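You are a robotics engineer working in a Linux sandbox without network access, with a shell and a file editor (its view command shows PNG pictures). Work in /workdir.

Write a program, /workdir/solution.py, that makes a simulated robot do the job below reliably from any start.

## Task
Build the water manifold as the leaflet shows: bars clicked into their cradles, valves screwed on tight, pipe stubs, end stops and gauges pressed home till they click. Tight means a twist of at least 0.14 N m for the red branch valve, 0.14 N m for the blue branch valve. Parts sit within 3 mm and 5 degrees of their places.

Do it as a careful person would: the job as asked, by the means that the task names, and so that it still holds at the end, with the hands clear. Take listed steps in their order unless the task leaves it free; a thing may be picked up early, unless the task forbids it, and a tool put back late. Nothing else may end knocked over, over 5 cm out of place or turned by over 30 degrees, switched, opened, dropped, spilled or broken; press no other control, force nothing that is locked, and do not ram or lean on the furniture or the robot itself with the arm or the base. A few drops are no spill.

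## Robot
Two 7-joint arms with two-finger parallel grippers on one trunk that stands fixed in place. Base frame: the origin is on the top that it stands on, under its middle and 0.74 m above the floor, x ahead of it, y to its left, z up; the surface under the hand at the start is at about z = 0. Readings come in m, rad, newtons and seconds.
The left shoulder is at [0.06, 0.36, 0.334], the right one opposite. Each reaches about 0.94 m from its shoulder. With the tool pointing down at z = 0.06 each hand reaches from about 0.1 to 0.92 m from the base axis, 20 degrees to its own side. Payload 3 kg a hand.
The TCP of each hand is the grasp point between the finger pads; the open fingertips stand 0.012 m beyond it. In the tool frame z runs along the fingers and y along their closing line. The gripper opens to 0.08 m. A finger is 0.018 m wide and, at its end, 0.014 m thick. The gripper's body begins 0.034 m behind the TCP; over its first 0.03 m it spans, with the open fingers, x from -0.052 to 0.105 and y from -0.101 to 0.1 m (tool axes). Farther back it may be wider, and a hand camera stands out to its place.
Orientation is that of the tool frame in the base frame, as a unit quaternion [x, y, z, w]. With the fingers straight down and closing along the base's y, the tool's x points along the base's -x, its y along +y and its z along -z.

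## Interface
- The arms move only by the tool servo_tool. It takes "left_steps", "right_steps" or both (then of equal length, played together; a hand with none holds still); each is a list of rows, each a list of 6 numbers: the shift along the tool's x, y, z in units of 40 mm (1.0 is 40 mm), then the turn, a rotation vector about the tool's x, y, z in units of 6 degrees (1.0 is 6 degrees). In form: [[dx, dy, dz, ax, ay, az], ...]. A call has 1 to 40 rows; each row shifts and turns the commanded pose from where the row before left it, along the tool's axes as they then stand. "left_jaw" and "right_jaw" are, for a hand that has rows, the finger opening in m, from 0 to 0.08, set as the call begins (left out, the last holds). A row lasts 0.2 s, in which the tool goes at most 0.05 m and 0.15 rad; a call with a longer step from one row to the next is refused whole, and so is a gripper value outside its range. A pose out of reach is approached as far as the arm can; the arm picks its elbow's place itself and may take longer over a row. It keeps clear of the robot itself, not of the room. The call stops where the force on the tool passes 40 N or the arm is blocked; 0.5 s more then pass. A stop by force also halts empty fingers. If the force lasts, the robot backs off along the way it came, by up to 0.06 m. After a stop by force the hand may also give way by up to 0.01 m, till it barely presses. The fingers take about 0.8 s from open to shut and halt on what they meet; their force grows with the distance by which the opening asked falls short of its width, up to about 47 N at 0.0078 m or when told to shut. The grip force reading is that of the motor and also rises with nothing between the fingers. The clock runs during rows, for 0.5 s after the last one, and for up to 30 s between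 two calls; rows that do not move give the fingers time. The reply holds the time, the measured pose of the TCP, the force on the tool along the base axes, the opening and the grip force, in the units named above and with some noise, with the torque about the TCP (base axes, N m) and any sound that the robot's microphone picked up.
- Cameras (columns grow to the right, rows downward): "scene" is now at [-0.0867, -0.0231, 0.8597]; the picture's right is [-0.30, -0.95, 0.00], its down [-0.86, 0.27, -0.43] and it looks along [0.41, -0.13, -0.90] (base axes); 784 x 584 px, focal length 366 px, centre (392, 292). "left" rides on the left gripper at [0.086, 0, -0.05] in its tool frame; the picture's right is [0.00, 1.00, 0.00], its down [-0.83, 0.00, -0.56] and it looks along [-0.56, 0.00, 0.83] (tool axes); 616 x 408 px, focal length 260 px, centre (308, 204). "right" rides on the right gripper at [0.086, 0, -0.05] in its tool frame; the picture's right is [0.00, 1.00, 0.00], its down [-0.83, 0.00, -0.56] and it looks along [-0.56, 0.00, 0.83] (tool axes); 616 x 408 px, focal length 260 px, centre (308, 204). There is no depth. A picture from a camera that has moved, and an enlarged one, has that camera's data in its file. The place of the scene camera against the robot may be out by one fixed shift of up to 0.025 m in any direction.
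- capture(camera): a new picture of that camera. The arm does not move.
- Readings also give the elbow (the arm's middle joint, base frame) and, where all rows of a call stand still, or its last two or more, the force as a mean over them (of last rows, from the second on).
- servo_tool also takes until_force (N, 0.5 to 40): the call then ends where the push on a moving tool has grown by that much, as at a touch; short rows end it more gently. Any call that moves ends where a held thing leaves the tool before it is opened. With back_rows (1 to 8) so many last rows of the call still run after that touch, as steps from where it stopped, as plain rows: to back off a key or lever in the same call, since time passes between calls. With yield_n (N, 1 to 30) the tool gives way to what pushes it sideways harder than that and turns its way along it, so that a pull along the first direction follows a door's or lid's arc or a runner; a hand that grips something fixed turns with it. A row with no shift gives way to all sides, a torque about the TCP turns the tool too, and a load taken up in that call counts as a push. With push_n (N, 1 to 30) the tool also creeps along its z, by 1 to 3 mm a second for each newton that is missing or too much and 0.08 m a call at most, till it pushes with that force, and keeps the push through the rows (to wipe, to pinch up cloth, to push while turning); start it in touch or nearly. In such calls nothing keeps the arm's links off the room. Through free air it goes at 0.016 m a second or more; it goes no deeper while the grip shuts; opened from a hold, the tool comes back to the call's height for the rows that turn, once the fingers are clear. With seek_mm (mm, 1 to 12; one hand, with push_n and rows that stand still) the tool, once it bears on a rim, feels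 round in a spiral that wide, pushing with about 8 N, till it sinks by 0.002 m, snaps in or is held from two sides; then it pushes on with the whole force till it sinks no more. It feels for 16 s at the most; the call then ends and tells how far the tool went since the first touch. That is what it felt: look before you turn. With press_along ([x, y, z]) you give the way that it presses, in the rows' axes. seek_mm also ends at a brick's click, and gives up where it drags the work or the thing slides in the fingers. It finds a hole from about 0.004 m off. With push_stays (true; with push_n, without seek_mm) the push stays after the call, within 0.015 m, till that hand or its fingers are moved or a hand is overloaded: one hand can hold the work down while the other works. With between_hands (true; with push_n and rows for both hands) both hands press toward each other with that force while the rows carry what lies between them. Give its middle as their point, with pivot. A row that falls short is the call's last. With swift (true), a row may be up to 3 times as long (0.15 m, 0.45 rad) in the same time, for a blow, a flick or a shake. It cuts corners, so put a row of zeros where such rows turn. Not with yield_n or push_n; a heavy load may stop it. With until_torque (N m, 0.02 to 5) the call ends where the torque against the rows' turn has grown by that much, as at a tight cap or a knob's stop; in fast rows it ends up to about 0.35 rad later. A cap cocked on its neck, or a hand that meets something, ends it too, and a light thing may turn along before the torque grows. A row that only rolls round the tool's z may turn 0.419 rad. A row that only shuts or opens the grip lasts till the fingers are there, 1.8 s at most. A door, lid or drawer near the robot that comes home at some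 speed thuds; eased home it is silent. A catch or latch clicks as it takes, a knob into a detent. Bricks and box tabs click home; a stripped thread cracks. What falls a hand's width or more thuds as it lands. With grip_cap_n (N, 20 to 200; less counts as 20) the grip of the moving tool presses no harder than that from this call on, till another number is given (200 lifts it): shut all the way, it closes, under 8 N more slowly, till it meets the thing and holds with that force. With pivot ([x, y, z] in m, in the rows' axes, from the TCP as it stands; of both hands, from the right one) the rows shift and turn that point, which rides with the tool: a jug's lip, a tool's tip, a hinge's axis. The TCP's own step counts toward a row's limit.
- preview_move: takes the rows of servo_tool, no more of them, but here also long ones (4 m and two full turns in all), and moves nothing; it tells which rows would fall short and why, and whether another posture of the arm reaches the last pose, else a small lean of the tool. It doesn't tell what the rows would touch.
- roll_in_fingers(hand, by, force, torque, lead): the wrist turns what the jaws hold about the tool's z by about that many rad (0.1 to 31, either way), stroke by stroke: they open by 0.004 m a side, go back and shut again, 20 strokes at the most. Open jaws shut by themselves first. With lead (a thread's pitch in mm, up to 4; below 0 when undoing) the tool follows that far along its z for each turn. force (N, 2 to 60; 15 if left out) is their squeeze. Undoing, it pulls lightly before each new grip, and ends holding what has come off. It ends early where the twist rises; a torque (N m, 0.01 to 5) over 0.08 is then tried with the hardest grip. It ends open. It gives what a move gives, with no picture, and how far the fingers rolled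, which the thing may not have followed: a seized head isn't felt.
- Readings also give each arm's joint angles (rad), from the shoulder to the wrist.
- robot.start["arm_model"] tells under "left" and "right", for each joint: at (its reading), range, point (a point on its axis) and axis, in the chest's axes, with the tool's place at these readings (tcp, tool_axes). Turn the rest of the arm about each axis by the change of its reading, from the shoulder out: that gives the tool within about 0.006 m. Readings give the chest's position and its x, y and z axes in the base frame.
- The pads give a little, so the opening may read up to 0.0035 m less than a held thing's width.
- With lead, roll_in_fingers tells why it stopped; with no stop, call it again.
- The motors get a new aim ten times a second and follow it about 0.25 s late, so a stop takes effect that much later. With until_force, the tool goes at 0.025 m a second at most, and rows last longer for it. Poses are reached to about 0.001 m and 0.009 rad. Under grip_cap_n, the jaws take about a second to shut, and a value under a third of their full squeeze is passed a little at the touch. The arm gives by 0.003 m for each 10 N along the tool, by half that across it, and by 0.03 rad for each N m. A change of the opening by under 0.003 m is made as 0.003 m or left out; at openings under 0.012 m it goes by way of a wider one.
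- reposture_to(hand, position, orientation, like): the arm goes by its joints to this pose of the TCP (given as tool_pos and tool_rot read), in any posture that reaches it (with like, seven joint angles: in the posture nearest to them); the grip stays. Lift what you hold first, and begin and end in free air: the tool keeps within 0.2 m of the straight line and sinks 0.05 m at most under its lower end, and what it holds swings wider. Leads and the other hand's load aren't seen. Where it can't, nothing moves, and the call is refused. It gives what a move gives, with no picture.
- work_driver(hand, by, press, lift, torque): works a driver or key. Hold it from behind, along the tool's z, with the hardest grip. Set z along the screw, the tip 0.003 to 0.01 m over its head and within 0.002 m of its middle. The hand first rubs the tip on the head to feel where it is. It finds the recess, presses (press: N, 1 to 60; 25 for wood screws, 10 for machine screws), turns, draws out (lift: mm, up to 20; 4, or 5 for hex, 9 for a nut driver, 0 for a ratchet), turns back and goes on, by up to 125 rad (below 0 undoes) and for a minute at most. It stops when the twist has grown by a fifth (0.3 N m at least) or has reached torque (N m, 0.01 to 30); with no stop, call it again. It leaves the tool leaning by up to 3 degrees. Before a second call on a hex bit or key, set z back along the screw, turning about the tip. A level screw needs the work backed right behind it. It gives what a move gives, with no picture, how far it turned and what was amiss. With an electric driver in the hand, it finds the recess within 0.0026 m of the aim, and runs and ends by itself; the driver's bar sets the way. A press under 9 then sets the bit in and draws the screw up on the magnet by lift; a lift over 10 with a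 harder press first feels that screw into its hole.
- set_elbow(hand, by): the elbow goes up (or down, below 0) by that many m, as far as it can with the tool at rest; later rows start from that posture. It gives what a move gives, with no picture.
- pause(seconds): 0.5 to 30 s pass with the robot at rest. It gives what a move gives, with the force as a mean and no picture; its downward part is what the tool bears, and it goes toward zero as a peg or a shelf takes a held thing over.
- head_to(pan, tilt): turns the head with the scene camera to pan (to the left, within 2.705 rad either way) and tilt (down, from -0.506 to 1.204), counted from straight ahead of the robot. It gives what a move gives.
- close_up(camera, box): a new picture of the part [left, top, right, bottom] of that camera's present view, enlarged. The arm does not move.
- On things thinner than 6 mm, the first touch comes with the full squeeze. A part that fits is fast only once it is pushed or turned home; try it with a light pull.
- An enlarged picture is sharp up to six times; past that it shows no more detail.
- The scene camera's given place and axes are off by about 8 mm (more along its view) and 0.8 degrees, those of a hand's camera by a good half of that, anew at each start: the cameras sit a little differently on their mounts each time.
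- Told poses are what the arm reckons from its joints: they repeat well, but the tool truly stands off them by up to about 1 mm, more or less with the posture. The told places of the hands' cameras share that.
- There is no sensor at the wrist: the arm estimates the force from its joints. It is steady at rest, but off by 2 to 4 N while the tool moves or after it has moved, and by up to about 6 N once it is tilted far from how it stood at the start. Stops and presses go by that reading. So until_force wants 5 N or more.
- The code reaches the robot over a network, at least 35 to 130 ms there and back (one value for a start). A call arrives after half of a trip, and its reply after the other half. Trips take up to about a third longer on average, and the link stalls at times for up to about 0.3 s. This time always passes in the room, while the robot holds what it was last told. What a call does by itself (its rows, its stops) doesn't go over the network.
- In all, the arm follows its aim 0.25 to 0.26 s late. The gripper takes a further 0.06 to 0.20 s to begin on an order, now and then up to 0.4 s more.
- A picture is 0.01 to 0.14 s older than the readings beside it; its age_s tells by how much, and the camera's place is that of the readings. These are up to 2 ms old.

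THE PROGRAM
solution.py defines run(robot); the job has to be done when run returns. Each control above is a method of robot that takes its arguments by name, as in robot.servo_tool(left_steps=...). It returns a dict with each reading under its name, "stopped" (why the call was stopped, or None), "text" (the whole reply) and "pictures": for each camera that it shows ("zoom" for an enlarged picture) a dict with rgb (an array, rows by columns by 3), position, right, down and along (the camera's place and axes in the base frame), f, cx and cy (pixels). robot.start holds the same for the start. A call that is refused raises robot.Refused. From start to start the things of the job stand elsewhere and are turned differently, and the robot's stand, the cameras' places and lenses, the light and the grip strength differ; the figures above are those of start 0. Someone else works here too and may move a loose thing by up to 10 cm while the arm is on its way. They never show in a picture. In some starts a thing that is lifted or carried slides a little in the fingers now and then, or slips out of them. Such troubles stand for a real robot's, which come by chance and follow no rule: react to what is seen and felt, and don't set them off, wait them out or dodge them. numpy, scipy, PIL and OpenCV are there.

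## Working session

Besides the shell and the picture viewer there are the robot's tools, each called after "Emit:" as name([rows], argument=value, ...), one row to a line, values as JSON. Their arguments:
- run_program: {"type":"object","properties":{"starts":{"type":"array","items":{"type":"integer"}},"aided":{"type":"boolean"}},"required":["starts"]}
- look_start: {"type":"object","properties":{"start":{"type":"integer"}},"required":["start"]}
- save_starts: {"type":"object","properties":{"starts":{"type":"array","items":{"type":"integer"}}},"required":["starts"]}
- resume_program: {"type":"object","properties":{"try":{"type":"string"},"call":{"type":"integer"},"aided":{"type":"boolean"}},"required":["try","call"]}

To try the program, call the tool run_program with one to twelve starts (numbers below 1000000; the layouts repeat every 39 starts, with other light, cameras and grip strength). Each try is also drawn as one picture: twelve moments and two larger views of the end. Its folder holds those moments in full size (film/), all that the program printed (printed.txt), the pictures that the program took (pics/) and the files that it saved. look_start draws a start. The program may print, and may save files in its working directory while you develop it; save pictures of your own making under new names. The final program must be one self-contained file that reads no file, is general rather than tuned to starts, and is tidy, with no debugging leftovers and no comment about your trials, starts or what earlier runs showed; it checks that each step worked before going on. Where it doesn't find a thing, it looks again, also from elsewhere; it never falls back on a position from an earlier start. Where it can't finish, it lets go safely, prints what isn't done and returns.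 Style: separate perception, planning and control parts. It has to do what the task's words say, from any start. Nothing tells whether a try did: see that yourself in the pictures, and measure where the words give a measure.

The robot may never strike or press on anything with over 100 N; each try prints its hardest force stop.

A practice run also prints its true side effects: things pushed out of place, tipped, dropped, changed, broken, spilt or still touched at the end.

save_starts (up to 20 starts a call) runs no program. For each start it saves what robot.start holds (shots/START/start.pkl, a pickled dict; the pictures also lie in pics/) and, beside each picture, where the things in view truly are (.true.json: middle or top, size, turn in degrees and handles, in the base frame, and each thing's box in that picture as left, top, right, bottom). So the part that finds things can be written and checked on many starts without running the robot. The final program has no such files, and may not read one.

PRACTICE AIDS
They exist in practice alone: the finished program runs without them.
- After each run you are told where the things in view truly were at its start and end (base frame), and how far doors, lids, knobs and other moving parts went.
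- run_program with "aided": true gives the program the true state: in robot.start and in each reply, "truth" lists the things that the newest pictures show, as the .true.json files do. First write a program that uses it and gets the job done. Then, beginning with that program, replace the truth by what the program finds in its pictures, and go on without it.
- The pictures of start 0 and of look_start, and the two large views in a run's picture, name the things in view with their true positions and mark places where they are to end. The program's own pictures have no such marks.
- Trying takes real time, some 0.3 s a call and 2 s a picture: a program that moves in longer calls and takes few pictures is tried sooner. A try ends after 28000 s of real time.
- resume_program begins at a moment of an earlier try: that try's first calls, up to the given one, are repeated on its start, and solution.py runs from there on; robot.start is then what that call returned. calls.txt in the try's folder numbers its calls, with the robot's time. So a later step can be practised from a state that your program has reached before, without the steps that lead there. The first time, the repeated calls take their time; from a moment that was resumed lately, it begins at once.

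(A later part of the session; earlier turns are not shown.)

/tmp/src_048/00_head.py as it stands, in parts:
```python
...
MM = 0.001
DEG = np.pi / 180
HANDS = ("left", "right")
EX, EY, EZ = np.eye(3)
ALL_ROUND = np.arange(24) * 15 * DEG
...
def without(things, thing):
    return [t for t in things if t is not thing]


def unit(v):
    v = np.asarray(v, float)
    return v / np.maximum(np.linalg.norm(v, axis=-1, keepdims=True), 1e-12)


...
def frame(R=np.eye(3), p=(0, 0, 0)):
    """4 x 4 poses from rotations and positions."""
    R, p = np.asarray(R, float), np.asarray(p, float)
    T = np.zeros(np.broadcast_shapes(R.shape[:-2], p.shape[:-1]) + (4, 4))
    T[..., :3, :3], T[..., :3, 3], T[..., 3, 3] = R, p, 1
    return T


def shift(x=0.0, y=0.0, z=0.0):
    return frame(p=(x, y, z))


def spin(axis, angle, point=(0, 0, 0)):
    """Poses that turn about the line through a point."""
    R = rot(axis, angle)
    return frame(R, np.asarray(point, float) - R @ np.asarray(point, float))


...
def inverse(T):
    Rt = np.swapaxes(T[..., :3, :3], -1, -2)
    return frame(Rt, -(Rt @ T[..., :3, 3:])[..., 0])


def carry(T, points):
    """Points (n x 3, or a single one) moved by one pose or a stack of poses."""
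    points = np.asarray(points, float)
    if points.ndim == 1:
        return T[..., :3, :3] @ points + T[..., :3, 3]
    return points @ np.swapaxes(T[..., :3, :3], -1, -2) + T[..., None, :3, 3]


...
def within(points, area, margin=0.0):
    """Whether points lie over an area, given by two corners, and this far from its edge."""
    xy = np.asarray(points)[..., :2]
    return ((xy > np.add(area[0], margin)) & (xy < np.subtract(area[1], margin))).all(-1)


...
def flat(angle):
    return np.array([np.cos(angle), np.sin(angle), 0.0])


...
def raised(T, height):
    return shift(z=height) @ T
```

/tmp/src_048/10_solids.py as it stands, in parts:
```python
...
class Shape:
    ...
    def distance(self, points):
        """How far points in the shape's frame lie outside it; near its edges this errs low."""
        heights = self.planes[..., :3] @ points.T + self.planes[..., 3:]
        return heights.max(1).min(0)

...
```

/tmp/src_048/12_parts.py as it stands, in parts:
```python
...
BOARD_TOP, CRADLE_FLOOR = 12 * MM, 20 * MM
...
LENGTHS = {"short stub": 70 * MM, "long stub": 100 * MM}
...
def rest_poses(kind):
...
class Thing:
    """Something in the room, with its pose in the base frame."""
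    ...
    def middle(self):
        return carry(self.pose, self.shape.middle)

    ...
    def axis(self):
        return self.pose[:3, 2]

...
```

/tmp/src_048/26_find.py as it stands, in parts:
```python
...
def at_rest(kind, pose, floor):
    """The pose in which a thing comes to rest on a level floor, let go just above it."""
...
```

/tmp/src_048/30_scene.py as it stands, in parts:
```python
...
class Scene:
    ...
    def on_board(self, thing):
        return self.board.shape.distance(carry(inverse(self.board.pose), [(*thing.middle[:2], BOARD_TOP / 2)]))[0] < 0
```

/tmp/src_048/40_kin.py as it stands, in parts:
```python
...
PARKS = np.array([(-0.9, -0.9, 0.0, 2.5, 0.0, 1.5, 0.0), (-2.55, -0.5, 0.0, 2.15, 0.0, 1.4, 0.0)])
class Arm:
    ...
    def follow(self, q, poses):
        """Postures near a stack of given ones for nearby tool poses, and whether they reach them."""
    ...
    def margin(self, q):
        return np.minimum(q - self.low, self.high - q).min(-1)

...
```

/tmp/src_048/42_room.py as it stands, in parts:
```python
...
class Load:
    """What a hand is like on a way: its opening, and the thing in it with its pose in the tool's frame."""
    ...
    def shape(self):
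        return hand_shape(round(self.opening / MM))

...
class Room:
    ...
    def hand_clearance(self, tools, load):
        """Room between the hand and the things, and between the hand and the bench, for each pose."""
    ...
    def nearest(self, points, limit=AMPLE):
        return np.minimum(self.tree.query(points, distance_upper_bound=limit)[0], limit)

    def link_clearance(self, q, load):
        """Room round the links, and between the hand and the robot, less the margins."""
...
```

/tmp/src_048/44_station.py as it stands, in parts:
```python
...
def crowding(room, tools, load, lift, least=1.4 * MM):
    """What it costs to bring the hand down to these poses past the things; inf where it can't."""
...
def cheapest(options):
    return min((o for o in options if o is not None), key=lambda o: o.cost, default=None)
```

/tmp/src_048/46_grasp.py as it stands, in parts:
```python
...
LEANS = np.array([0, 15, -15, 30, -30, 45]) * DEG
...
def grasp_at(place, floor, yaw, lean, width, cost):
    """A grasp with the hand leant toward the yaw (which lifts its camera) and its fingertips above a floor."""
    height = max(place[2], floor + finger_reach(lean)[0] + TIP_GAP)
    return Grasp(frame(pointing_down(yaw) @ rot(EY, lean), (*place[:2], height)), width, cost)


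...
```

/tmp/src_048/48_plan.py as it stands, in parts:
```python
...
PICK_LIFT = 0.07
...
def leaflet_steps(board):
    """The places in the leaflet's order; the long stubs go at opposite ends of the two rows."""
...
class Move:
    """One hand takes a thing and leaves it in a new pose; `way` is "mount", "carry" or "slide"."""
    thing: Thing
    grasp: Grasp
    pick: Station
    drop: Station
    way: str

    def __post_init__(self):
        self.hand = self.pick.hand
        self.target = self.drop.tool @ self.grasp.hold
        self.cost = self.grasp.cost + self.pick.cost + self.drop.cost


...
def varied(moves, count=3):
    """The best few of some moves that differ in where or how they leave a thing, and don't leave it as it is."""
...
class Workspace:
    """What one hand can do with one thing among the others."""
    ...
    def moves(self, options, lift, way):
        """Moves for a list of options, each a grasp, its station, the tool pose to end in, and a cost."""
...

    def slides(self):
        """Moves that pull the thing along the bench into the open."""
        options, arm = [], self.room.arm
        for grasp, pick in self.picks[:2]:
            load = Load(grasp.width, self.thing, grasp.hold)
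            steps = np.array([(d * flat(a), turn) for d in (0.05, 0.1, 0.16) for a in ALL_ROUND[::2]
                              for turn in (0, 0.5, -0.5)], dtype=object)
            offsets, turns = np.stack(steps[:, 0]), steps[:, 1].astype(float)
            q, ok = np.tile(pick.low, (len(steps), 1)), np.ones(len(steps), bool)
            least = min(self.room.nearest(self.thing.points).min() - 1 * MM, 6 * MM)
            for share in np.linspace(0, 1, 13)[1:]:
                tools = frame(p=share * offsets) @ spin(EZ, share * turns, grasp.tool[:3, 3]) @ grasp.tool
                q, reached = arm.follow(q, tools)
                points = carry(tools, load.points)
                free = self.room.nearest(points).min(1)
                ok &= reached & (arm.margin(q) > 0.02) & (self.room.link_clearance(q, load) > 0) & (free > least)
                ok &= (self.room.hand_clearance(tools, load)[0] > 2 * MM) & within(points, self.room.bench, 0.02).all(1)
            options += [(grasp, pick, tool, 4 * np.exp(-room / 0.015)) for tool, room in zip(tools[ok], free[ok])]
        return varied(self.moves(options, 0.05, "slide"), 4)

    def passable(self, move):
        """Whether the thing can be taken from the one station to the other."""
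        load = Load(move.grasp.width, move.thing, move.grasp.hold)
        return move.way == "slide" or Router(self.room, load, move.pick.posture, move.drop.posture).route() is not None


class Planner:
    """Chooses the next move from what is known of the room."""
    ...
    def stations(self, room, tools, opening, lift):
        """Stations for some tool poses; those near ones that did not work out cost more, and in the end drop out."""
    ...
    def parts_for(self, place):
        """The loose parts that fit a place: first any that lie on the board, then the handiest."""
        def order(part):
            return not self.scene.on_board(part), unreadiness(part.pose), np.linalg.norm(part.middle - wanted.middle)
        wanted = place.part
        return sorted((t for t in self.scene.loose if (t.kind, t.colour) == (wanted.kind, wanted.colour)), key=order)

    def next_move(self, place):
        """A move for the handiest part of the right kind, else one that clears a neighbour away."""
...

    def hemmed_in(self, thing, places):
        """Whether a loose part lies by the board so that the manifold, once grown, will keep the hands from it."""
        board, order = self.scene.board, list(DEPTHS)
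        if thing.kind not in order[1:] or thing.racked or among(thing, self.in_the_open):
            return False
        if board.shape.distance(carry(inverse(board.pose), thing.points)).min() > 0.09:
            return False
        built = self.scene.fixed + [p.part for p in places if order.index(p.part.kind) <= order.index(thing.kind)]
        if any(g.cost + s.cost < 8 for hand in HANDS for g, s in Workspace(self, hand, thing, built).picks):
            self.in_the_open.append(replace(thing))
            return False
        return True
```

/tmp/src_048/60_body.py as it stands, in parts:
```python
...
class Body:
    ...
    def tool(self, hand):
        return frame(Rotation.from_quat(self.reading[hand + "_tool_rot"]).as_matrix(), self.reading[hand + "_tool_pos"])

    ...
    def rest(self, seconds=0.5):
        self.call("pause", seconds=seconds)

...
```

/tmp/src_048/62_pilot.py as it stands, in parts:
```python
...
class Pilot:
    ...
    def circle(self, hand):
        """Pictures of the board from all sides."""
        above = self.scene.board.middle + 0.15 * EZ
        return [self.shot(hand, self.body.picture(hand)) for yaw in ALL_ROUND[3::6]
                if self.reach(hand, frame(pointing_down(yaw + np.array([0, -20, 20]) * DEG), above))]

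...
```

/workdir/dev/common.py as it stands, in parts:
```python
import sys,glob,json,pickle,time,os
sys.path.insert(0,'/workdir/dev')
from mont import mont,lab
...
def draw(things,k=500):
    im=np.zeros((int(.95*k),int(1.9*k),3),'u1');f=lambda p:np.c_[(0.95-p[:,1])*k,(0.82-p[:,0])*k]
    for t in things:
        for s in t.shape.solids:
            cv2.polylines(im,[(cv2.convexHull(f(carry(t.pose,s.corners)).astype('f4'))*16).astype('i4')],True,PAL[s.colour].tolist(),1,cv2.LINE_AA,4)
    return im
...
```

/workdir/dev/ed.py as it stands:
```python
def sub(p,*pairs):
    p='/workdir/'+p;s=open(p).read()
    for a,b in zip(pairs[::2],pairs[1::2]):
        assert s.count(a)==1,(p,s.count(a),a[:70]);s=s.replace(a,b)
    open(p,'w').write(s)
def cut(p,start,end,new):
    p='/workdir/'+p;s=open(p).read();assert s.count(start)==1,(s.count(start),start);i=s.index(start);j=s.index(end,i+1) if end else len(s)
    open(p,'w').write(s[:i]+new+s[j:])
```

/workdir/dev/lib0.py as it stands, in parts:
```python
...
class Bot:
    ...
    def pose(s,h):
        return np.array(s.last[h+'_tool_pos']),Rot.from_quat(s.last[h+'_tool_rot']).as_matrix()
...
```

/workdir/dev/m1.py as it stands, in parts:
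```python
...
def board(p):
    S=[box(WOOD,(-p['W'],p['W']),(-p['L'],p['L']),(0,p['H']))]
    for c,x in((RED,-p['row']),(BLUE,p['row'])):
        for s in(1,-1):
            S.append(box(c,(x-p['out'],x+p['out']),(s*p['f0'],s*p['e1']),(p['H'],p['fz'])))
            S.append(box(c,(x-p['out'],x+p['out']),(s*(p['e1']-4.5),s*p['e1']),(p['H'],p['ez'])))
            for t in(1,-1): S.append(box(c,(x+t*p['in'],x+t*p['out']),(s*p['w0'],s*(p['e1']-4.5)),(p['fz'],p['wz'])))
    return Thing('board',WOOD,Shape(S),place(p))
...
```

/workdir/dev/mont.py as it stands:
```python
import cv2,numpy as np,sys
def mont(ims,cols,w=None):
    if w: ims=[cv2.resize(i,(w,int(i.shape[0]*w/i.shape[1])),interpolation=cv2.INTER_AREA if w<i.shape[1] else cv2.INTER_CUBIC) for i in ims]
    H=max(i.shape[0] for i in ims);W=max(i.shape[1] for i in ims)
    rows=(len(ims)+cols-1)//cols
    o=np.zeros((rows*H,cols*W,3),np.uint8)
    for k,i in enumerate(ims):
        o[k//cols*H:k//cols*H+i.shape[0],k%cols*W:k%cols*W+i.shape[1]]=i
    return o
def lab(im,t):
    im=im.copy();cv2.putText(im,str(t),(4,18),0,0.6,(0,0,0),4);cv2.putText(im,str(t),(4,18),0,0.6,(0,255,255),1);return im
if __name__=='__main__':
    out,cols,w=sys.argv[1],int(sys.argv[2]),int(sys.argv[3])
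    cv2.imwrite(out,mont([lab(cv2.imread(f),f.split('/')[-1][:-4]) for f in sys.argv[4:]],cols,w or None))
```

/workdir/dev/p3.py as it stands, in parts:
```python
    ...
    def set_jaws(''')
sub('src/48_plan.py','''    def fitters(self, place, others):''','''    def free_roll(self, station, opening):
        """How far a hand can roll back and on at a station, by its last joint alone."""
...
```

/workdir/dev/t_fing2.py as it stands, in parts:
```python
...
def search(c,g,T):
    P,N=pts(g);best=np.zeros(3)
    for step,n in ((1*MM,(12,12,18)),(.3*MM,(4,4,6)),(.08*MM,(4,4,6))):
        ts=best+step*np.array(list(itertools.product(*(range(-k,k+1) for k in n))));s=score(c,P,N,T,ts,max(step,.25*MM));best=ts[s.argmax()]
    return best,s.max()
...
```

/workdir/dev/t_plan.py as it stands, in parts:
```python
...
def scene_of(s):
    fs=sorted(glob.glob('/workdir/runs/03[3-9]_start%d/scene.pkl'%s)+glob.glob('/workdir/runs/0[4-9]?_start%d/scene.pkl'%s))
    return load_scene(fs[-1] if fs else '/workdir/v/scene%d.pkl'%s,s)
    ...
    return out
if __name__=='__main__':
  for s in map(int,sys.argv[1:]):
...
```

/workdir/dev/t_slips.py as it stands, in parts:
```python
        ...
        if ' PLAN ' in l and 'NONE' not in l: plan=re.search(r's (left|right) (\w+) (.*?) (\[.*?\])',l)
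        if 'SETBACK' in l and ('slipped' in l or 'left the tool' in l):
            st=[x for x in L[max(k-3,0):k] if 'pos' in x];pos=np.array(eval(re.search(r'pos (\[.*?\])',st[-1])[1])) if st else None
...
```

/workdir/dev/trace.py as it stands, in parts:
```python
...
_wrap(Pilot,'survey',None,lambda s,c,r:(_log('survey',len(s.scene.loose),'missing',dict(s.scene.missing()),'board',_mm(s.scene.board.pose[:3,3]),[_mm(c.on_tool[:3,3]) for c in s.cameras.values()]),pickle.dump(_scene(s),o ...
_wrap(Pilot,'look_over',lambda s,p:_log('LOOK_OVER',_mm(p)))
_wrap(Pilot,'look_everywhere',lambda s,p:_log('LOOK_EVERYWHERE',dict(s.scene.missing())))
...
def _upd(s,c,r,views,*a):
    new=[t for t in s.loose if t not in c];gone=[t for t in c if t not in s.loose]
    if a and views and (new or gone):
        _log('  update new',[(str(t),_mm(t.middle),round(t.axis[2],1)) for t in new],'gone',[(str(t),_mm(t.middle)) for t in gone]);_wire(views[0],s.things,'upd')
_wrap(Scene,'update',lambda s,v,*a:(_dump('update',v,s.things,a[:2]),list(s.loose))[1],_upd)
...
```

```bash
cd /workdir; cat src/42_room.py src/44_station.py
```

```text
# ======================================================================================
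# Planning: free ways for an arm
# ======================================================================================

AMPLE = 30 * MM  # more clearance than this is not worked out
LINK_MARGIN = 12 * MM  # the links keep this much farther off than the hand
SELF_MARGIN = 22 * MM  # the robot keeps this far from itself
ROUND_FOOT = Shape([rod(ANY, 99, 0, 250)], 8 * MM)  # and lets no hand this near to an arm's foot


@dataclass
class Load:
    """What a hand is like on a way: its opening, and the thing in it with its pose in the tool's frame."""
    opening: float
    thing: Thing = None
    hold: np.ndarray = None

    def shape(self):
        return hand_shape(round(self.opening / MM))

    def points(self):
        points = self.thing.shape.points
        return carry(self.hold, points[::1 + len(points) // 300])


def apart(links, tools, load, theirs):
    """Room that an arm's links, hand and load have from other balls of the robot, less the margins."""
    spans = np.linalg.norm(links[:, :, None, :3] - theirs[:, None, :, :3], axis=-1)
    free = (spans - links[:, :, None, 3] - theirs[:, None, :, 3]).min((1, 2)) - SELF_MARGIN
    middles = ((theirs[..., :3] - tools[:, None, :3, 3]) @ tools[:, :3, :3]).reshape(-1, 3)
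    distance = load.shape.distance(middles) - SELF_MARGIN
    if load.thing:
        distance = np.minimum(distance, load.thing.shape.distance(carry(inverse(load.hold), middles)) - LINK_MARGIN)
    return np.minimum(free, (distance.reshape(len(tools), -1) - theirs[..., 3]).min(1))


class Room:
    """What one arm has to keep clear of; the other arm may stand in any of several postures."""

    def __init__(self, arm, things, other_balls, bench):
        self.arm, self.other_balls, self.bench = arm, other_balls, bench
        self.points = np.concatenate([t.points for t in things])
        self.tree = KDTree(self.points)
        feet = [ROUND_FOOT.points + arm.foot * (1, side, 1) for side in (1, -1)]
        self.hand_points = np.concatenate([self.points] + feet)

    def hand_clearance(self, tools, load):
        """Room between the hand and the things, and between the hand and the bench, for each pose."""
        corners = carry(tools, load.shape.corners)
        low, high = corners.min(1) - AMPLE, corners.max(1) + AMPLE
        points = self.hand_points[((self.hand_points > low.min(0)) & (self.hand_points < high.max(0))).all(1)]
        free = np.full(len(tools), AMPLE)
        for k, T in enumerate(tools):
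            near = points[((points > low[k]) & (points < high[k])).all(1)]
            near = (near - T[:3, 3]) @ T[:3, :3]
            near = near[(np.abs(near - load.shape.middle) < np.ptp(load.shape.corners, axis=0) / 2 + AMPLE).all(1)]
            if len(near):
                free[k] = min(AMPLE, load.shape.distance(near).min())
        return free, corners[..., 2].min(1)

    def nearest(self, points, limit=AMPLE):
        return np.minimum(self.tree.query(points, distance_upper_bound=limit)[0], limit)

    def link_clearance(self, q, load):
        """Room round the links, and between the hand and the robot, less the margins."""
        balls, tools = self.arm.balls(q), self.arm.tool_pose(q)
        links = balls[:, :-len(HAND_BALLS)]
        far = links[:, self.arm.ball_links[:links.shape[1]] >= 2]
        free = (self.nearest(far[..., :3], 0.11) - far[..., 3]).min(1)
        (_, y0), (x1, y1) = self.bench
        outer = balls[:, self.arm.ball_links >= 2]
        x, y, z, r = np.moveaxis(outer, -1, 0)
        beside = np.maximum(np.minimum(y1 + 0.1 - y, y - y0 + 0.1), np.minimum(z - 0.35, y - y0 + 0.33))
        from_walls = (np.minimum(x1 + 0.02 - x, beside) - r).min(1)
        free = np.minimum.reduce([free, from_walls, (far[..., 2] - far[..., 3]).min(1)])
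        from_other = np.full(len(q), -np.inf)
        for theirs in self.other_balls:
            near = from_other < AMPLE
            if near.any():
                from_other[near] = np.maximum(from_other[near], apart(links[near], tools[near], load, theirs[None]))
        from_trunk = apart(links[:, len(ARM_BALLS) - 6:], tools, load, balls[:, self.arm.ball_links <= 1])
        return np.minimum.reduce([free - LINK_MARGIN, from_other, from_trunk])

    def clearance(self, q, load):
        tools = self.arm.tool_pose(q)
        free = [*self.hand_clearance(tools, load), self.link_clearance(q, load)]
        if load.thing:
            points = carry(tools, load.points)
            free += [self.nearest(points).min(1) - 2 * MM, points[..., 2].min(1)]
        return np.minimum.reduce(free)


class Router:
    """Finds a way in joint space that keeps well clear, save near its two ends."""
    WANTED = 24 * MM

    def __init__(self, room, load, start, goal):
        self.room, self.arm, self.load, self.start, self.goal = room, room.arm, load, start, goal
        ends = np.array([start, goal])
        self.end_tools = self.arm.tool_pose(ends)
        self.end_free = room.clearance(ends, load) - 2 * MM
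        self.most_tilt = max(np.arccos(-self.end_tools[:, 2, 2].clip(-1, 1)).max() + 0.3, 1.2)
        self.known = {}

    def steps(self, a, b):
        n = int(np.abs(b - a) @ (0.7, 0.7, 0.5, 0.5, 0.25, 0.25, 0.13) / 0.016) + 2
        return a + np.linspace(0, 1, n)[:, None] * (b - a)

    def free(self, a, b):
        key = a.tobytes() + b.tobytes()
            q = self.steps(a, b)
            self.known[key] = self.all_free(q[len(q) // 2 % 5::5]) and self.all_free(q)

    def all_free(self, q):
        tools = self.arm.tool_pose(q)
        from_ends = np.linalg.norm(tools[:, None, :3, 3] - self.end_tools[:, :3, 3], axis=-1)
        wanted = np.minimum((self.end_free + 0.15 * np.maximum(from_ends - 0.05, 0)).min(1), self.WANTED)
        if self.load.thing:
            over_bench = within(tools[:, :3, 3], self.room.bench)
            if not over_bench.all() or np.arccos(-tools[:, 2, 2].clip(-1, 1)).max() > self.most_tilt:
                return False
        return bool((self.room.clearance(q, self.load) >= wanted).all())

    def ladder(self, q):
        """A posture, and the same with the tool raised ever higher."""
        rungs, tool = [q], self.arm.tool_pose(q)
        for height in (0.04, 0.08, 0.13, 0.19, 0.26):
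            rungs.append(self.arm.follow(rungs[-1][None], raised(tool, height)[None])[0][0])
            if not self.free(rungs[-2], rungs[-1]):
                return rungs[:-1]
        return rungs

    def route(self):
        """Postures from the start to the goal, or None."""
        if self.free(self.start, self.goal):
            return [self.start, self.goal]
        up, down = self.ladder(self.start), self.ladder(self.goal)
        pairs = sorted(itertools.product(range(len(up)), range(len(down))), key=lambda p: sum(p) + max(p))
        for i, j in pairs:
            if self.free(up[i], down[j]):
                return self.shorten(up[:i + 1] + down[j::-1])
        for i, j in pairs[::3]:
            middle = (up[i] + down[j]) / 2
            for q2, q4 in ((0.0, 2.3), (-0.4, 2.3), (-0.6, 2.0)):
                via = np.array([middle[0], q2, 0, q4, 0, np.pi - q4 - q2, middle[6]])
                if self.free(up[i], via) and self.free(via, down[j]):
                    return self.shorten(up[:i + 1] + [via] + down[j::-1])
        return self.grow(up, down)

    def grow(self, up, down):
        """Grows a random tree from each end till the two meet."""
        random = np.random.default_rng(0)
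        trees = [[ladder[:k + 1] for k in range(len(ladder))] for ladder in (up, down)]
        for k in range(500):
            ours, theirs = trees[k % 2], trees[1 - k % 2]
            share = random.random(7)
            aim = share * self.start + (1 - share) * self.goal + random.normal(0, 0.6, 7)
            aim = aim.clip(self.arm.low + 0.05, self.arm.high - 0.05)
            path = min(ours, key=lambda p: np.linalg.norm(p[-1] - aim))
            q = path[-1] + (aim - path[-1]) * min(1, random.uniform(0.2, 1) / np.linalg.norm(aim - path[-1]))
            if self.free(path[-1], q):
                ours.append(path + [q])
                nearest = min(theirs, key=lambda p: np.linalg.norm(p[-1] - q))
                if self.free(q, nearest[-1]):
                    whole = ours[-1] + nearest[::-1]
                    return self.shorten(whole[::-1] if k % 2 else whole)
        return None

    def shorten(self, path):
        short, k = [path[0]], 0
        while k < len(path) - 1:
            k = next(j for j in range(len(path) - 1, k, -1) if j == k + 1 or self.free(path[k], path[j]))
            short.append(path[k])
        return short


# ======================================================================================
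# Planning: where a hand can work
# ======================================================================================

@dataclass
class Station:
    """A tool pose to work at, the posture there, and the one from which the hand comes straight down."""
    hand: str
    tool: np.ndarray
    lift: float
    low: np.ndarray
    posture: np.ndarray
    cost: float

    @property
    def hover(self):
        return raised(self.tool, self.lift)


def crowding(room, tools, load, lift, least=1.4 * MM):
    """What it costs to bring the hand down to these poses past the things; inf where it can't."""
    cost = np.zeros(len(tools))
    for height in np.r_[0, np.arange(0.02, lift + 0.019, 0.02)]:
        ok = np.flatnonzero(np.isfinite(cost))
        if len(ok):
            free, over_bench = room.hand_clearance(raised(tools[ok], height), load)
            tight = np.where((free > least) & (over_bench > 1.2 * MM), 5 * np.exp(-(free - 2 * MM) / (4 * MM)), np.inf)
            cost[ok] = np.maximum(cost[ok], tight)
    return cost


def stations(room, tools, load, lift, now):
    """The best station for each tool pose, or None; `now` is the arm's present posture."""
    arm, best = room.arm, [None] * len(tools)
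    costs = crowding(room, tools, load, lift)
    usable = np.flatnonzero(np.isfinite(costs))
    if not len(usable):
        return best
    index, q = arm.postures(tools[usable])
    keep = arm.margin(q) > 0.03
    index, q = usable[index[keep]], q[keep]
    travel = 0.03 * ((q - now) ** 2 @ (2, 2, 2, 1, 1, 1, 0.3))
    order = np.lexsort((arm.strain(q) + travel, index))
    index, q, travel = index[order], q[order], travel[order]
    rank = np.arange(len(index)) - np.searchsorted(index, index)
    for first, last in ((0, 2), (2, 8), (8, 32)):
        chosen = np.flatnonzero((rank >= first) & (rank < last) & np.array([b is None for b in best])[index])
        posture, worst = q[chosen], np.zeros(len(chosen))
        for height in np.linspace(0, lift, int(lift / 0.03) + 2):
            if not len(chosen):
                break
            posture, reached = arm.follow(posture, raised(tools[index[chosen]], height))
            free = room.link_clearance(posture, load)
            worst = np.maximum(worst, arm.strain(posture) + 3 * np.exp(-np.maximum(free, 0) / (10 * MM)))
            ok = reached & (arm.margin(posture) > 0.02) & (free > 0)
            chosen, posture, worst = chosen[ok], posture[ok], worst[ok]
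        for k, low, high, cost in zip(index[chosen], q[chosen], posture, worst + travel[chosen] + costs[index[chosen]]):
            if best[k] is None or cost < best[k].cost:
                best[k] = Station(arm.hand, tools[k], lift, low, high, cost)
    return best


def cheapest(options):
    return min((o for o in options if o is not None), key=lambda o: o.cost, default=None)
```

```bash
cd /workdir; cat > dev/t_mc.py <<'E'
from t_plan import *
def case(s,seed):
    r=np.random.default_rng(seed);arms,sc=scene_of(s);places=leaflet_steps(sc.board)
    k=int(r.choice(np.arange(2,20),p=unit1([3]*6+[1.5]*6+[1]*6)))
    P=Planner(arms,sc,lambda h:PARKS[0])
    for p in places[:k]:
        t=P.parts_for(p)
        if not t: return None
        sc.loose.remove(t[0]);sc.mounted.append(p.part);p.done=True
    for t in [t for t in sc.loose if P.hemmed_in(t,places)]: sc.loose.remove(t)
    place=places[k];t=P.parts_for(place)
    if not t: return None
    t=t[0];sc.loose.remove(t);kind=t.kind
    for t2 in P.parts_for(place): sc.loose.remove(t2)
    for _ in range(200):
        u=r.uniform(0,.9) if r.random()<.7 else 0
        xy=t.middle[:2]*(1-u)+u*place.part.middle[:2]+r.normal(0,.04,2)
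        rests=rest_poses(kind);rest=rests[0] if kind in LENGTHS else rests[-1] if kind!='valve' and r.random()<.8 else rests[int(r.choice([2,3]))] if kind=='valve' else rests[r.integers(2)]
        th=Thing(kind,t.colour,shift(*xy)@spin(EZ,r.uniform(0,6.28))@rest.pose)
        if sc.on_board(th): th.pose=raised(th.pose,BOARD_TOP+1e-4)
        others=sc.things;pts=np.r_[th.points,carry(th.pose,th.shape.cores)]
        def free(th): 
            pts=np.r_[th.points,carry(th.pose,th.shape.cores)]
            return min(o.shape.distance(carry(inverse(o.pose),pts)).min() for o in others if np.linalg.norm(o.middle-th.middle)<o.shape.radius+.1)>-1e-4 if any(np.linalg.norm(o.middle-th.middle)<o.shape.radius+.1 for o in others) else True
        if not(free(th) and within(th.middle,sc.bench,.02)): continue
        if not sc.on_board(th):  # bounces or rolls on till it meets something
            way=flat(r.uniform(0,6.28)) if kind=='valve' or abs(th.axis[2])>.8 else unit(np.cross(th.axis,EZ))*r.choice([1,-1])
            for _ in range(int(r.exponential(.03 if kind=='valve' else .08)/.002)):
                n=Thing(kind,t.colour,shift(*way*.002)@th.pose)
                if not(free(n) and within(n.middle,sc.bench,.03)): break
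                th=n
        break
    sc.loose.append(th);return arms,sc,places,place,th
def unit1(a): return np.array(a)/sum(a)
def solve(arms,sc,places,place,th):
    P=Planner(arms,sc,lambda h:PARKS[0]);log=[]
    for k in range(6):
        m=P.next_move(place)
        if m is None: return 'NOPLAN',log
        log.append('%s:%s%.0f'%(m.way,m.thing.kind[:2],m.cost))
        if m.way=='mount': return 'ok',log
        m.thing.pose=at_rest(m.thing.kind,m.target,BOARD_TOP*sc.on_board(Thing(m.thing.kind,m.thing.colour,m.target)))
    return 'LOOP',log
if __name__=='__main__':
    for seed in (map(int,sys.argv[1].split(',')) if len(sys.argv)==2 else range(int(sys.argv[1]),int(sys.argv[2]))):
        c=case(seed%39,seed)
        if not c: continue
        arms,sc,places,place,th=c;rel=carry(inverse(sc.board.pose),th.middle);ax=th.axis@sc.board.pose[:3,:3];t0=time.time();res,log=solve(*c)
        print(seed,res,th,'step',places.index(place),'rel',(rel*1e3).round(),'axis',ax.round(1),'board y %.2f'%sc.board.middle[1],' '.join(log),'%.0fs'%(time.time()-t0),flush=True)
E
cd dev; (timeout 560 python3 t_mc.py 0 400 > /tmp/mc_a.txt 2>&1 & timeout 560 python3 t_mc.py 1000 1400 > /tmp/mc_b.txt 2>&1; wait); cat /tmp/mc_[ab].txt | awk '{print $2}' | sort | uniq -c; grep -h -v " ok " /tmp/mc_[ab].txt
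```

```text
     11 NOPLAN
    102 ok
10 NOPLAN gauge step 18 rel [ -6. -78.  30.] axis [ 0.9 -0.2  0.3] board y -0.25  12s
16 NOPLAN blue short stub step 8 rel [  30. -197.    8.] axis [ 0.3 -0.9  0. ] board y -0.20  7s
24 NOPLAN red valve step 5 rel [-151.    2.   14.] axis [-0.9  0.4  0. ] board y -0.25  13s
28 NOPLAN end stop step 15 rel [277. 269.  12.] axis [-0.5  0.9  0. ] board y -0.25  5s
51 NOPLAN gauge step 18 rel [107.  28.  18.] axis [ 0.3 -0.9  0.3] board y -0.15  11s
56 NOPLAN red short stub step 11 rel [-2. 47. 20.] axis [0.1 1.  0. ] board y -0.15  13s
1002 NOPLAN red valve step 6 rel [-86.  -6.  26.] axis [ 0.4 -0.9  0. ] board y -0.25  15s
1013 NOPLAN red long stub step 13 rel [ 21. 161.   8.] axis [-1.  0.  0.] board y -0.15  5s
1020 NOPLAN blue short stub step 8 rel [  -2. -100.   20.] axis [ 0.7 -0.7  0. ] board y -0.15  9s
1028 NOPLAN red long stub step 13 rel [ 53. 132.  20.] axis [-1.   0.2  0. ] board y -0.15  5s
1035 NOPLAN red valve step 5 rel [-1. 57. 26.] axis [-0.4  0.9  0. ] board y 0.25  13s
```

```bash
cd /workdir; cat > /tmp/q.py <<'E'
import sys;sys.path.insert(0,'/workdir/dev')
from common import *
import re
rows=[]
for f in sorted(glob.glob('/workdir/runs/03[6-9]*/log.txt')+glob.glob('/workdir/runs/04*/log.txt')):
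    d=os.path.dirname(f)
    try: B=[t for t in pickle.load(open(d+'/scene.pkl','rb')) if t[0]=='board'][0][2][:3,3]*1e3
    except Exception: continue
    L=open(f,errors='ignore').read().split('\n');last=None
    for i,l in enumerate(L):
        if ' PLAN ' in l: last=l
        if 'SETBACK' in l and last and ('left the tool' in l or 'slipped' in l):
            name=re.search(r'(mount|carry|slide) ([a-z ]+) \[',last);pick=eval(re.search(r'\[[^\]]*\]',last).group(0))
            lo=next((m for m in L[i:i+6] if 'LOOK_OVER' in m),None)
            if not lo: continue
            at=eval(lo[lo.index('['):]);land=None
            for m in L[i:i+14]:
                q=re.search(r"\('%s', (\[[^\]]*\])"%name.group(2),m.split('gone')[0]) if ('update new' in m or 'STRAYS' in m) else None
                if q: land=eval(q.group(1));break
            rows.append((d[-12:],name.group(2),name.group(1),np.subtract(pick,B).round(),np.subtract(at,B).round(),None if land is None else np.subtract(land,B).round()))
print(len(rows))
def edge(p): return np.linalg.norm(np.maximum(np.abs(p[:2])-(88,150),0))
print('moved before slip >30mm',sum(np.linalg.norm((r[3]-r[4])[:2])>30 for r in rows),' slip over board',sum(edge(r[4])==0 for r in rows))
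for r in rows:
    if edge(r[4])<40 or r[5] is None or edge(r[5])<40: print(*r)
from collections import Counter;print(Counter(r[1].split()[-1] for r in rows))
E
python3 /tmp/q.py
```

```text
111
moved before slip >30mm 48  slip over board 2
s/036_start6 blue valve mount [208. 564.  29.] [205. 566. 128.] None
/037_start43 blue short stub mount [  68. -270.   40.] [  66. -270.  114.] None
/037_start43 end stop mount [ 164. -320.   12.] [-27. -91. 232.] [  69. -207.   12.]
/037_start49 blue valve mount [-114. -539.   29.] [114. -34. 227.] [182. 103.  14.]
/041_start56 blue valve mount [ 125. -531.   29.] [ 125. -526.  112.] None
/041_start56 blue valve mount [ 123. -523.   29.] [156. -51. 176.] None
/041_start61 blue short stub mount [  56. -282.   40.] [ 77. -71. 202.] [216. -49.   8.]
/042_start56 blue valve mount [ 125. -531.   29.] [ 126. -527.  100.] None
/043_start42 blue valve mount [ -74. -455.   29.] [ -70. -453.  109.] None
/043_start43 blue valve mount [ -74. -299.   29.] [ -47. -247.  137.] None
/043_start43 blue valve carry [-130. -160.   14.] [ 205. -566.  251.] None
/043_start54 blue valve carry [114. -39.  14.] [121. -42.  62.] [115. -39.  14.]
/043_start61 blue short stub mount [  64. -341.   40.] [116. -59. 203.] [ 135. -144.    8.]
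/044_start75 blue valve carry [-161.  107.   14.] [-109.  129.  106.] [-170.  105.   14.]
/044_start86 blue valve carry [ 110. -131.   14.] [ 109. -132.  134.] [154. -55.  14.]
/044_start88 red valve mount [ 78. 188.  29.] [ 80. 186. 124.] [131. 196.  18.]
/044_start88 red valve mount [-136.  369.   29.] [116. 168. 359.] [224. -15.  14.]
/044_start91 gauge mount [ 130. -371.   20.] [ 129. -371.  102.] None
/045_start73 red valve mount [-136.  477.   29.] [-62. 430. 184.] None
Counter({'valve': 67, 'bar': 17, 'stub': 14, 'stop': 10, 'gauge': 3})
```

```bash
cd /workdir; cat > /tmp/e.py <<'E'
import sys;sys.path.insert(0,'/workdir/dev')
from ed import *
s=open('/workdir/src/46_grasp.py').read()
open('/workdir/src/46_grasp.py','w').write(s+'''

def pushes(thing, direction):
    """Ways to set the shut fingertips just behind a thing, on its own level or up on the board."""
    heights, offsets, across = thing.points[:, 2], thing.points - thing.middle, np.cross(EZ, direction)
    rear = (offsets[np.abs(offsets @ across) < 12 * MM] @ direction).min()
    floors = [heights.min()] + [BOARD_TOP] * int(heights.min() < BOARD_TOP / 2)
    tips = [(thing.middle + (rear - back * MM) * direction + aside * MM * across, 0.1 * abs(aside))
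            for back in (6, 12, 18) for aside in (0, 5, -5)]
    for floor, (tip, cost), lean, yaw in itertools.product(floors, tips, LEANS[[0, 3, 4, 5]], ALL_ROUND[::2]):
        place = tip * (1 - EZ) + 12 * MM * np.sin(lean) * flat(yaw)
        push = grasp_at(place, floor, yaw, lean, 0.0, cost + 2 * abs(lean) + 10 * MM / (heights.max() - floor))
        yield replace(push, slack=0.0, hold=inverse(push.tool) @ thing.pose)
''')
cut('src/48_plan.py','    def slides(self):','    def passable','''    def tracks(self, grasp, pick, steps):
        """The options of moving the hand and the thing along the bench by those steps (shift, turn) that are free."""
        arm, load = self.room.arm, Load(grasp.width, self.thing, grasp.hold)
        offsets, turns = map(np.array, zip(*steps))
        q, ok = np.tile(pick.low, (len(steps), 1)), np.ones(len(steps), bool)
        least = min(self.room.nearest(self.thing.points).min() - 1 * MM, 6 * MM)
        for share in np.linspace(0, 1, 13)[1:]:
            tools = frame(p=share * offsets) @ spin(EZ, share * turns, grasp.tool[:3, 3]) @ grasp.tool
            q, reached = arm.follow(q, tools)
            points = carry(tools, load.points)
            free = self.room.nearest(points).min(1)
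            ok &= reached & (arm.margin(q) > 0.02) & (self.room.link_clearance(q, load) > 0) & (free > least)
            ok &= (self.room.hand_clearance(tools, load)[0] > 2 * MM) & within(points, self.room.bench, 0.02).all(1)
        return [(grasp, pick, tool, 4 * np.exp(-room / 0.015)) for tool, room in zip(tools[ok], free[ok])]

    def slides(self):
        """Moves that pull the thing along the bench into the open."""
        steps = [(d * flat(a), turn) for d in (0.05, 0.1, 0.16) for a in ALL_ROUND[::2] for turn in (0, 0.5, -0.5)]
        options = [option for grasp, pick in self.picks[:2] for option in self.tracks(grasp, pick, steps)]
        return varied(self.moves(options, 0.05, "slide"), 4)

    def shoves(self):
        """Moves that push the thing into the open with the shut fingers, for where they can't get round it."""
        room, points, options = self.planner.room(self.hand, self.others + [self.thing]), self.thing.points, []
        least = self.room.nearest(points, 7 * MM).min() - 1 * MM
        for way in map(flat, ALL_ROUND):
            if all(self.room.nearest(points + d * way).min() > least for d in np.linspace(0.004, 0.05, 8)):
                ways = list(pushes(self.thing, way))
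                costs = crowding(room, np.array([w.tool for w in ways]), Load(0.0), 0.0) + [w.cost for w in ways]
                ways = [ways[k] for k in np.argsort(costs)[:60]]
                picks = zip(ways, self.planner.stations(room, [w.tool for w in ways], 0.0, PICK_LIFT))
                for push, pick in sorted((p for p in picks if p[1]), key=lambda p: p[0].cost + p[1].cost)[:2]:
                    options += self.tracks(push, pick, [(d * way, 0.0) for d in (0.05, 0.08)])
        return self.moves(options, 0.05, "shove")

''')
sub('src/48_plan.py','''`way` is "mount", "carry" or "slide"."""''','''`way` is "mount", "carry", "slide" or "shove"."""''',
'''    def hemmed_in(self, thing, places):''','''    def shove_for(self, things):
        """The best shove for any of some things, or None."""
        return cheapest(move for thing in things if not thing.racked for hand in HANDS
                        for move in Workspace(self, hand, thing, without(self.scene.things, thing)).shoves())

    def hemmed_in(self, thing, places):''')
sub('dev/t_mc.py',"m=P.next_move(place)\n","m=P.next_move(place) or P.shove_for(P.parts_for(place))\n")
E
python3 /tmp/e.py; python3 dev/lint.py; cd dev; (timeout 560 python3 t_mc.py 10,16,24,28,51,56 > /tmp/mc_a2.txt 2>&1 & timeout 560 python3 t_mc.py 1002,1013,1020,1028,1035 > /tmp/mc_b2.txt 2>&1; wait); cat /tmp/mc_[ab]2.txt
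```

```text
unused shove_for 2123
10 NOPLAN gauge step 18 rel [ -6. -78.  30.] axis [ 0.9 -0.2  0.3] board y -0.25  27s
16 NOPLAN blue short stub step 8 rel [  30. -197.    8.] axis [ 0.3 -0.9  0. ] board y -0.20  22s
24 NOPLAN red valve step 5 rel [-151.    2.   14.] axis [-0.9  0.4  0. ] board y -0.25  52s
28 ok end stop step 15 rel [277. 269.  12.] axis [-0.5  0.9  0. ] board y -0.25 shove:en7 mount:en9 19s
51 ok gauge step 18 rel [107.  28.  18.] axis [ 0.3 -0.9  0.3] board y -0.15 shove:ga6 mount:ga15 83s
56 NOPLAN red short stub step 11 rel [-2. 47. 20.] axis [0.1 1.  0. ] board y -0.15  65s
1002 NOPLAN red valve step 6 rel [-86.  -6.  26.] axis [ 0.4 -0.9  0. ] board y -0.25  57s
1013 ok red long stub step 13 rel [ 21. 161.   8.] axis [-1.  0.  0.] board y -0.15 shove:lo10 carry:ga3 carry:lo13 mount:lo16 45s
1020 NOPLAN blue short stub step 8 rel [  -2. -100.   20.] axis [ 0.7 -0.7  0. ] board y -0.15  52s
1028 NOPLAN red long stub step 13 rel [ 53. 132.  20.] axis [-1.   0.2  0. ] board y -0.15  55s
1035 NOPLAN red valve step 5 rel [-1. 57. 26.] axis [-0.4  0.9  0. ] board y 0.25  49s
```

```bash
cd /workdir/dev; cat > /tmp/q.py <<'E'
import sys;sys.path.insert(0,'/workdir/dev')
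from t_mc import *
ims=[]
for seed in (16,24,1002,1028,1013,10):
    arms,sc,places,place,th=case(seed%39,seed);k=1400;im=draw([t for t in sc.things if t.kind!='mast'],k);u=np.array([(0.95-th.middle[1])*k,(0.82-th.middle[0])*k]).astype(int)
    cv2.circle(im,tuple(u.tolist()),4,(0,255,0),-1);im=cv2.warpAffine(im,np.array([[1,0,280-u[0]],[0,1,240-u[1]]],float),(560,480));cv2.putText(im,str(seed),(5,22),0,.8,(0,255,255),2);ims.append(im)
    P=Planner(arms,sc,lambda h:PARKS[0])
    for hand in HANDS:
        W=Workspace(P,hand,th,without(sc.things,th));room=P.room(hand,sc.things);least=W.room.nearest(th.points,7*MM).min()-MM;out=[]
        for a in ALL_ROUND:
            way=flat(a)
            if all(W.room.nearest(th.points+d*way).min()>least for d in np.linspace(.004,.05,8)):
                ws=list(pushes(th,way));c=crowding(room,np.array([w.tool for w in ws]),Load(0.),0.);out.append((round(a/DEG),int(np.isfinite(c).sum())))
        print(seed,hand,len(W.picks),round(least*1e3,1),out,flush=True)
cv2.imwrite('/tmp/q.png',np.vstack([np.hstack(ims[:3]),np.hstack(ims[3:])]))
E
timeout 500 python3 /tmp/q.py
```

```text
16 left 0 0.7 [(0, 0), (15, 0), (300, 35), (315, 33), (330, 3), (345, 0)]
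16 right 0 0.7 [(0, 0), (15, 0), (300, 35), (315, 33), (330, 3), (345, 0)]
24 left 0 6.0 [(60, 1), (75, 0), (90, 0), (105, 1), (120, 5), (135, 12), (150, 9), (165, 12), (180, 22), (195, 22), (210, 25), (270, 59), (285, 70), (300, 141)]
24 right 0 6.0 [(60, 1), (75, 0), (90, 0), (105, 1), (120, 5), (135, 12), (150, 9), (165, 12), (180, 22), (195, 22), (210, 25), (270, 61), (285, 70), (300, 141)]
1002 left 0 -0.5 [(0, 4), (15, 4), (30, 3), (45, 3), (60, 4), (75, 2), (90, 0), (105, 0), (120, 0), (135, 0), (150, 0), (165, 0), (180, 0), (195, 0), (210, 0), (225, 0), (240, 0), (255, 3), (270, 13), (285, 18), (300, 4), (315, 4), (330, 11), (345, 9)]
1002 right 0 -0.5 [(0, 4), (15, 4), (30, 3), (45, 3), (60, 4), (75, 2), (90, 0), (105, 0), (120, 0), (135, 0), (150, 0), (165, 0), (180, 0), (195, 0), (210, 0), (225, 0), (240, 0), (255, 3), (270, 13), (285, 18), (300, 4), (315, 4), (330, 11), (345, 9)]
1028 left 0 -0.6 [(0, 14), (15, 16), (30, 0), (45, 0), (60, 0), (75, 0), (90, 0), (105, 0), (120, 1), (135, 9), (150, 72), (165, 85), (180, 103), (195, 129), (210, 101), (225, 102), (240, 86), (255, 62), (270, 60), (285, 73), (300, 74), (315, 72), (330, 100), (345, 30)]
1028 right 0 -0.6 [(0, 14), (15, 16), (30, 0), (45, 0), (60, 0), (75, 0), (90, 0), (105, 0), (120, 1), (135, 9), (150, 72), (165, 85), (180, 103), (195, 129), (210, 101), (225, 102), (240, 86), (255, 62), (270, 60), (285, 73), (300, 74), (315, 72), (330, 100), (345, 30)]
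1013 left 0 0.7 [(0, 95), (15, 82), (105, 33), (135, 7), (150, 19), (165, 100), (180, 82)]
1013 right 0 0.7 [(0, 95), (15, 82), (105, 33), (135, 7), (150, 19), (165, 100), (180, 82)]
10 left 0 0.4 [(75, 7), (90, 29), (120, 8), (240, 0), (270, 2)]
10 right 0 0.4 [(75, 7), (90, 29), (120, 8), (240, 0), (270, 2)]
```

View /tmp/q.png

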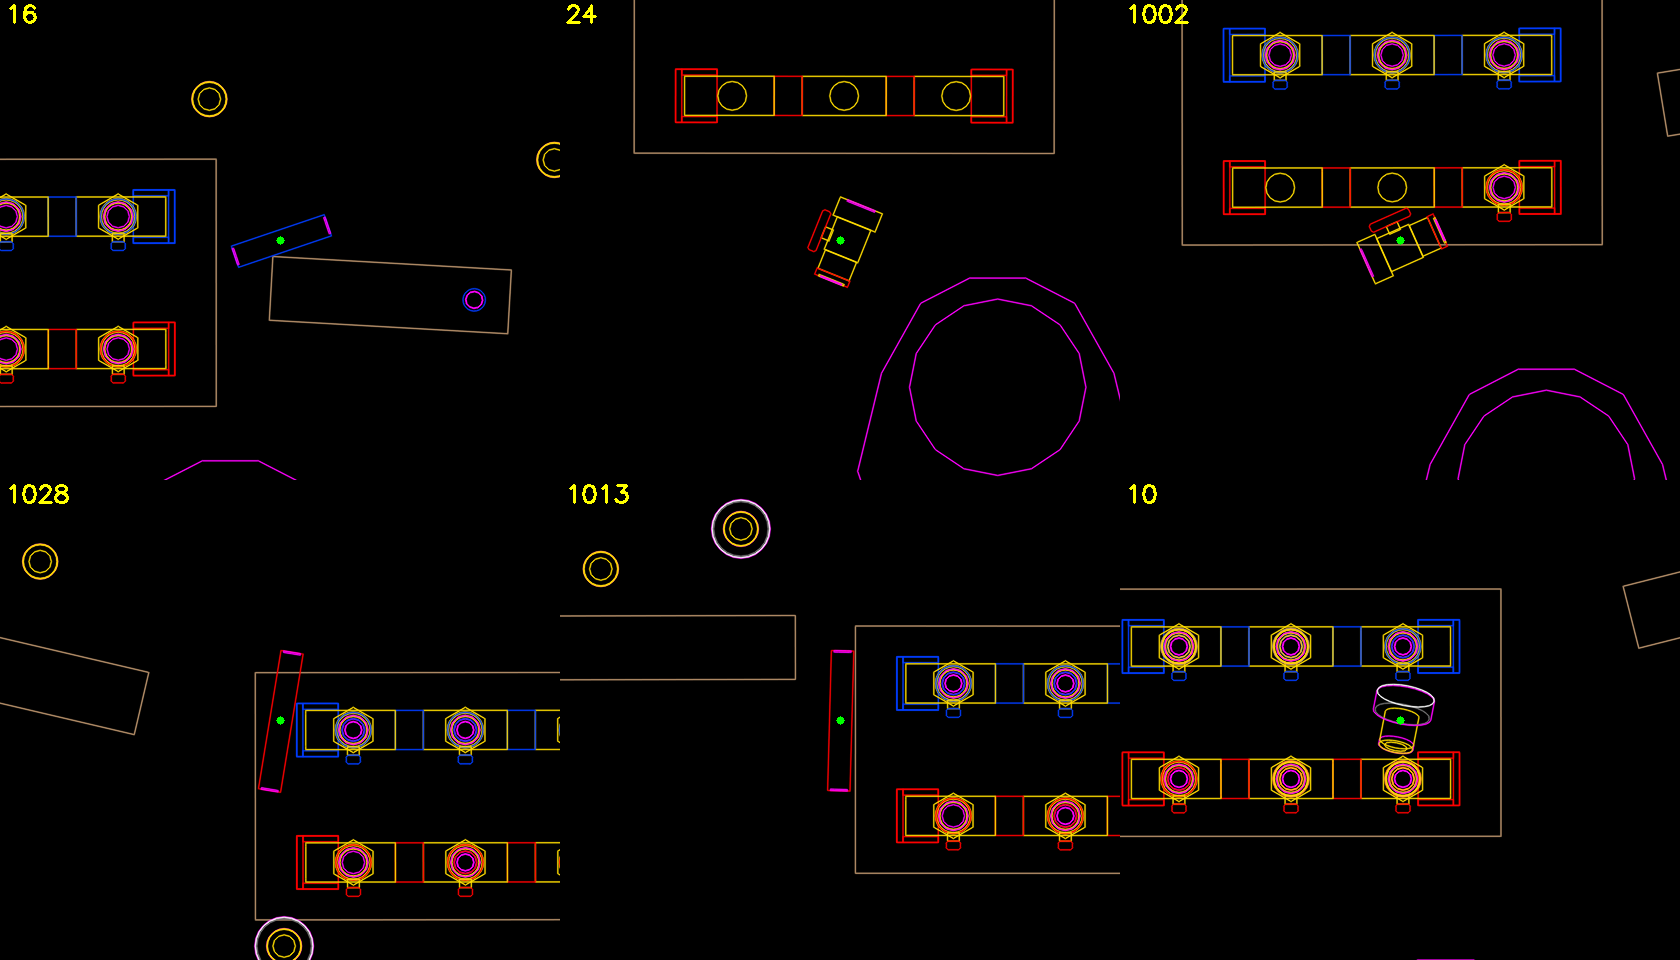

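```bash
cd /workdir && cmp solution.py dev/keep/solution_050.py && echo same_as_050 && python3 dev/lint.py; wc -l solution.py; python3 -c "import ast;ast.parse(open('solution.py').read());print('parses')"; grep -nE "open\(|pickle|np\.load|imread|imwrite|truth|TODO|debug|trace" solution.py | head -20; ls; ls -d tries/* 2>/dev/null | tail -15
```

```text
same_as_050
unused shove_for 2123
3006 solution.py
parses
499:    def trace(self, pixels, things):
547:    depth, owner, solid, colour = view.trace(
718:        depth, _, _, colour = view.trace(grid, [thing])
721:        other_depth, _, _, other_colour = view.trace(grid, others)
910:        depth, owner, _, colour = (a.reshape(brass.shape) for a in view.trace(pixels.reshape(-1, 2), others))
dev
pics
runs
shots
solution.py
src
start0
v
```

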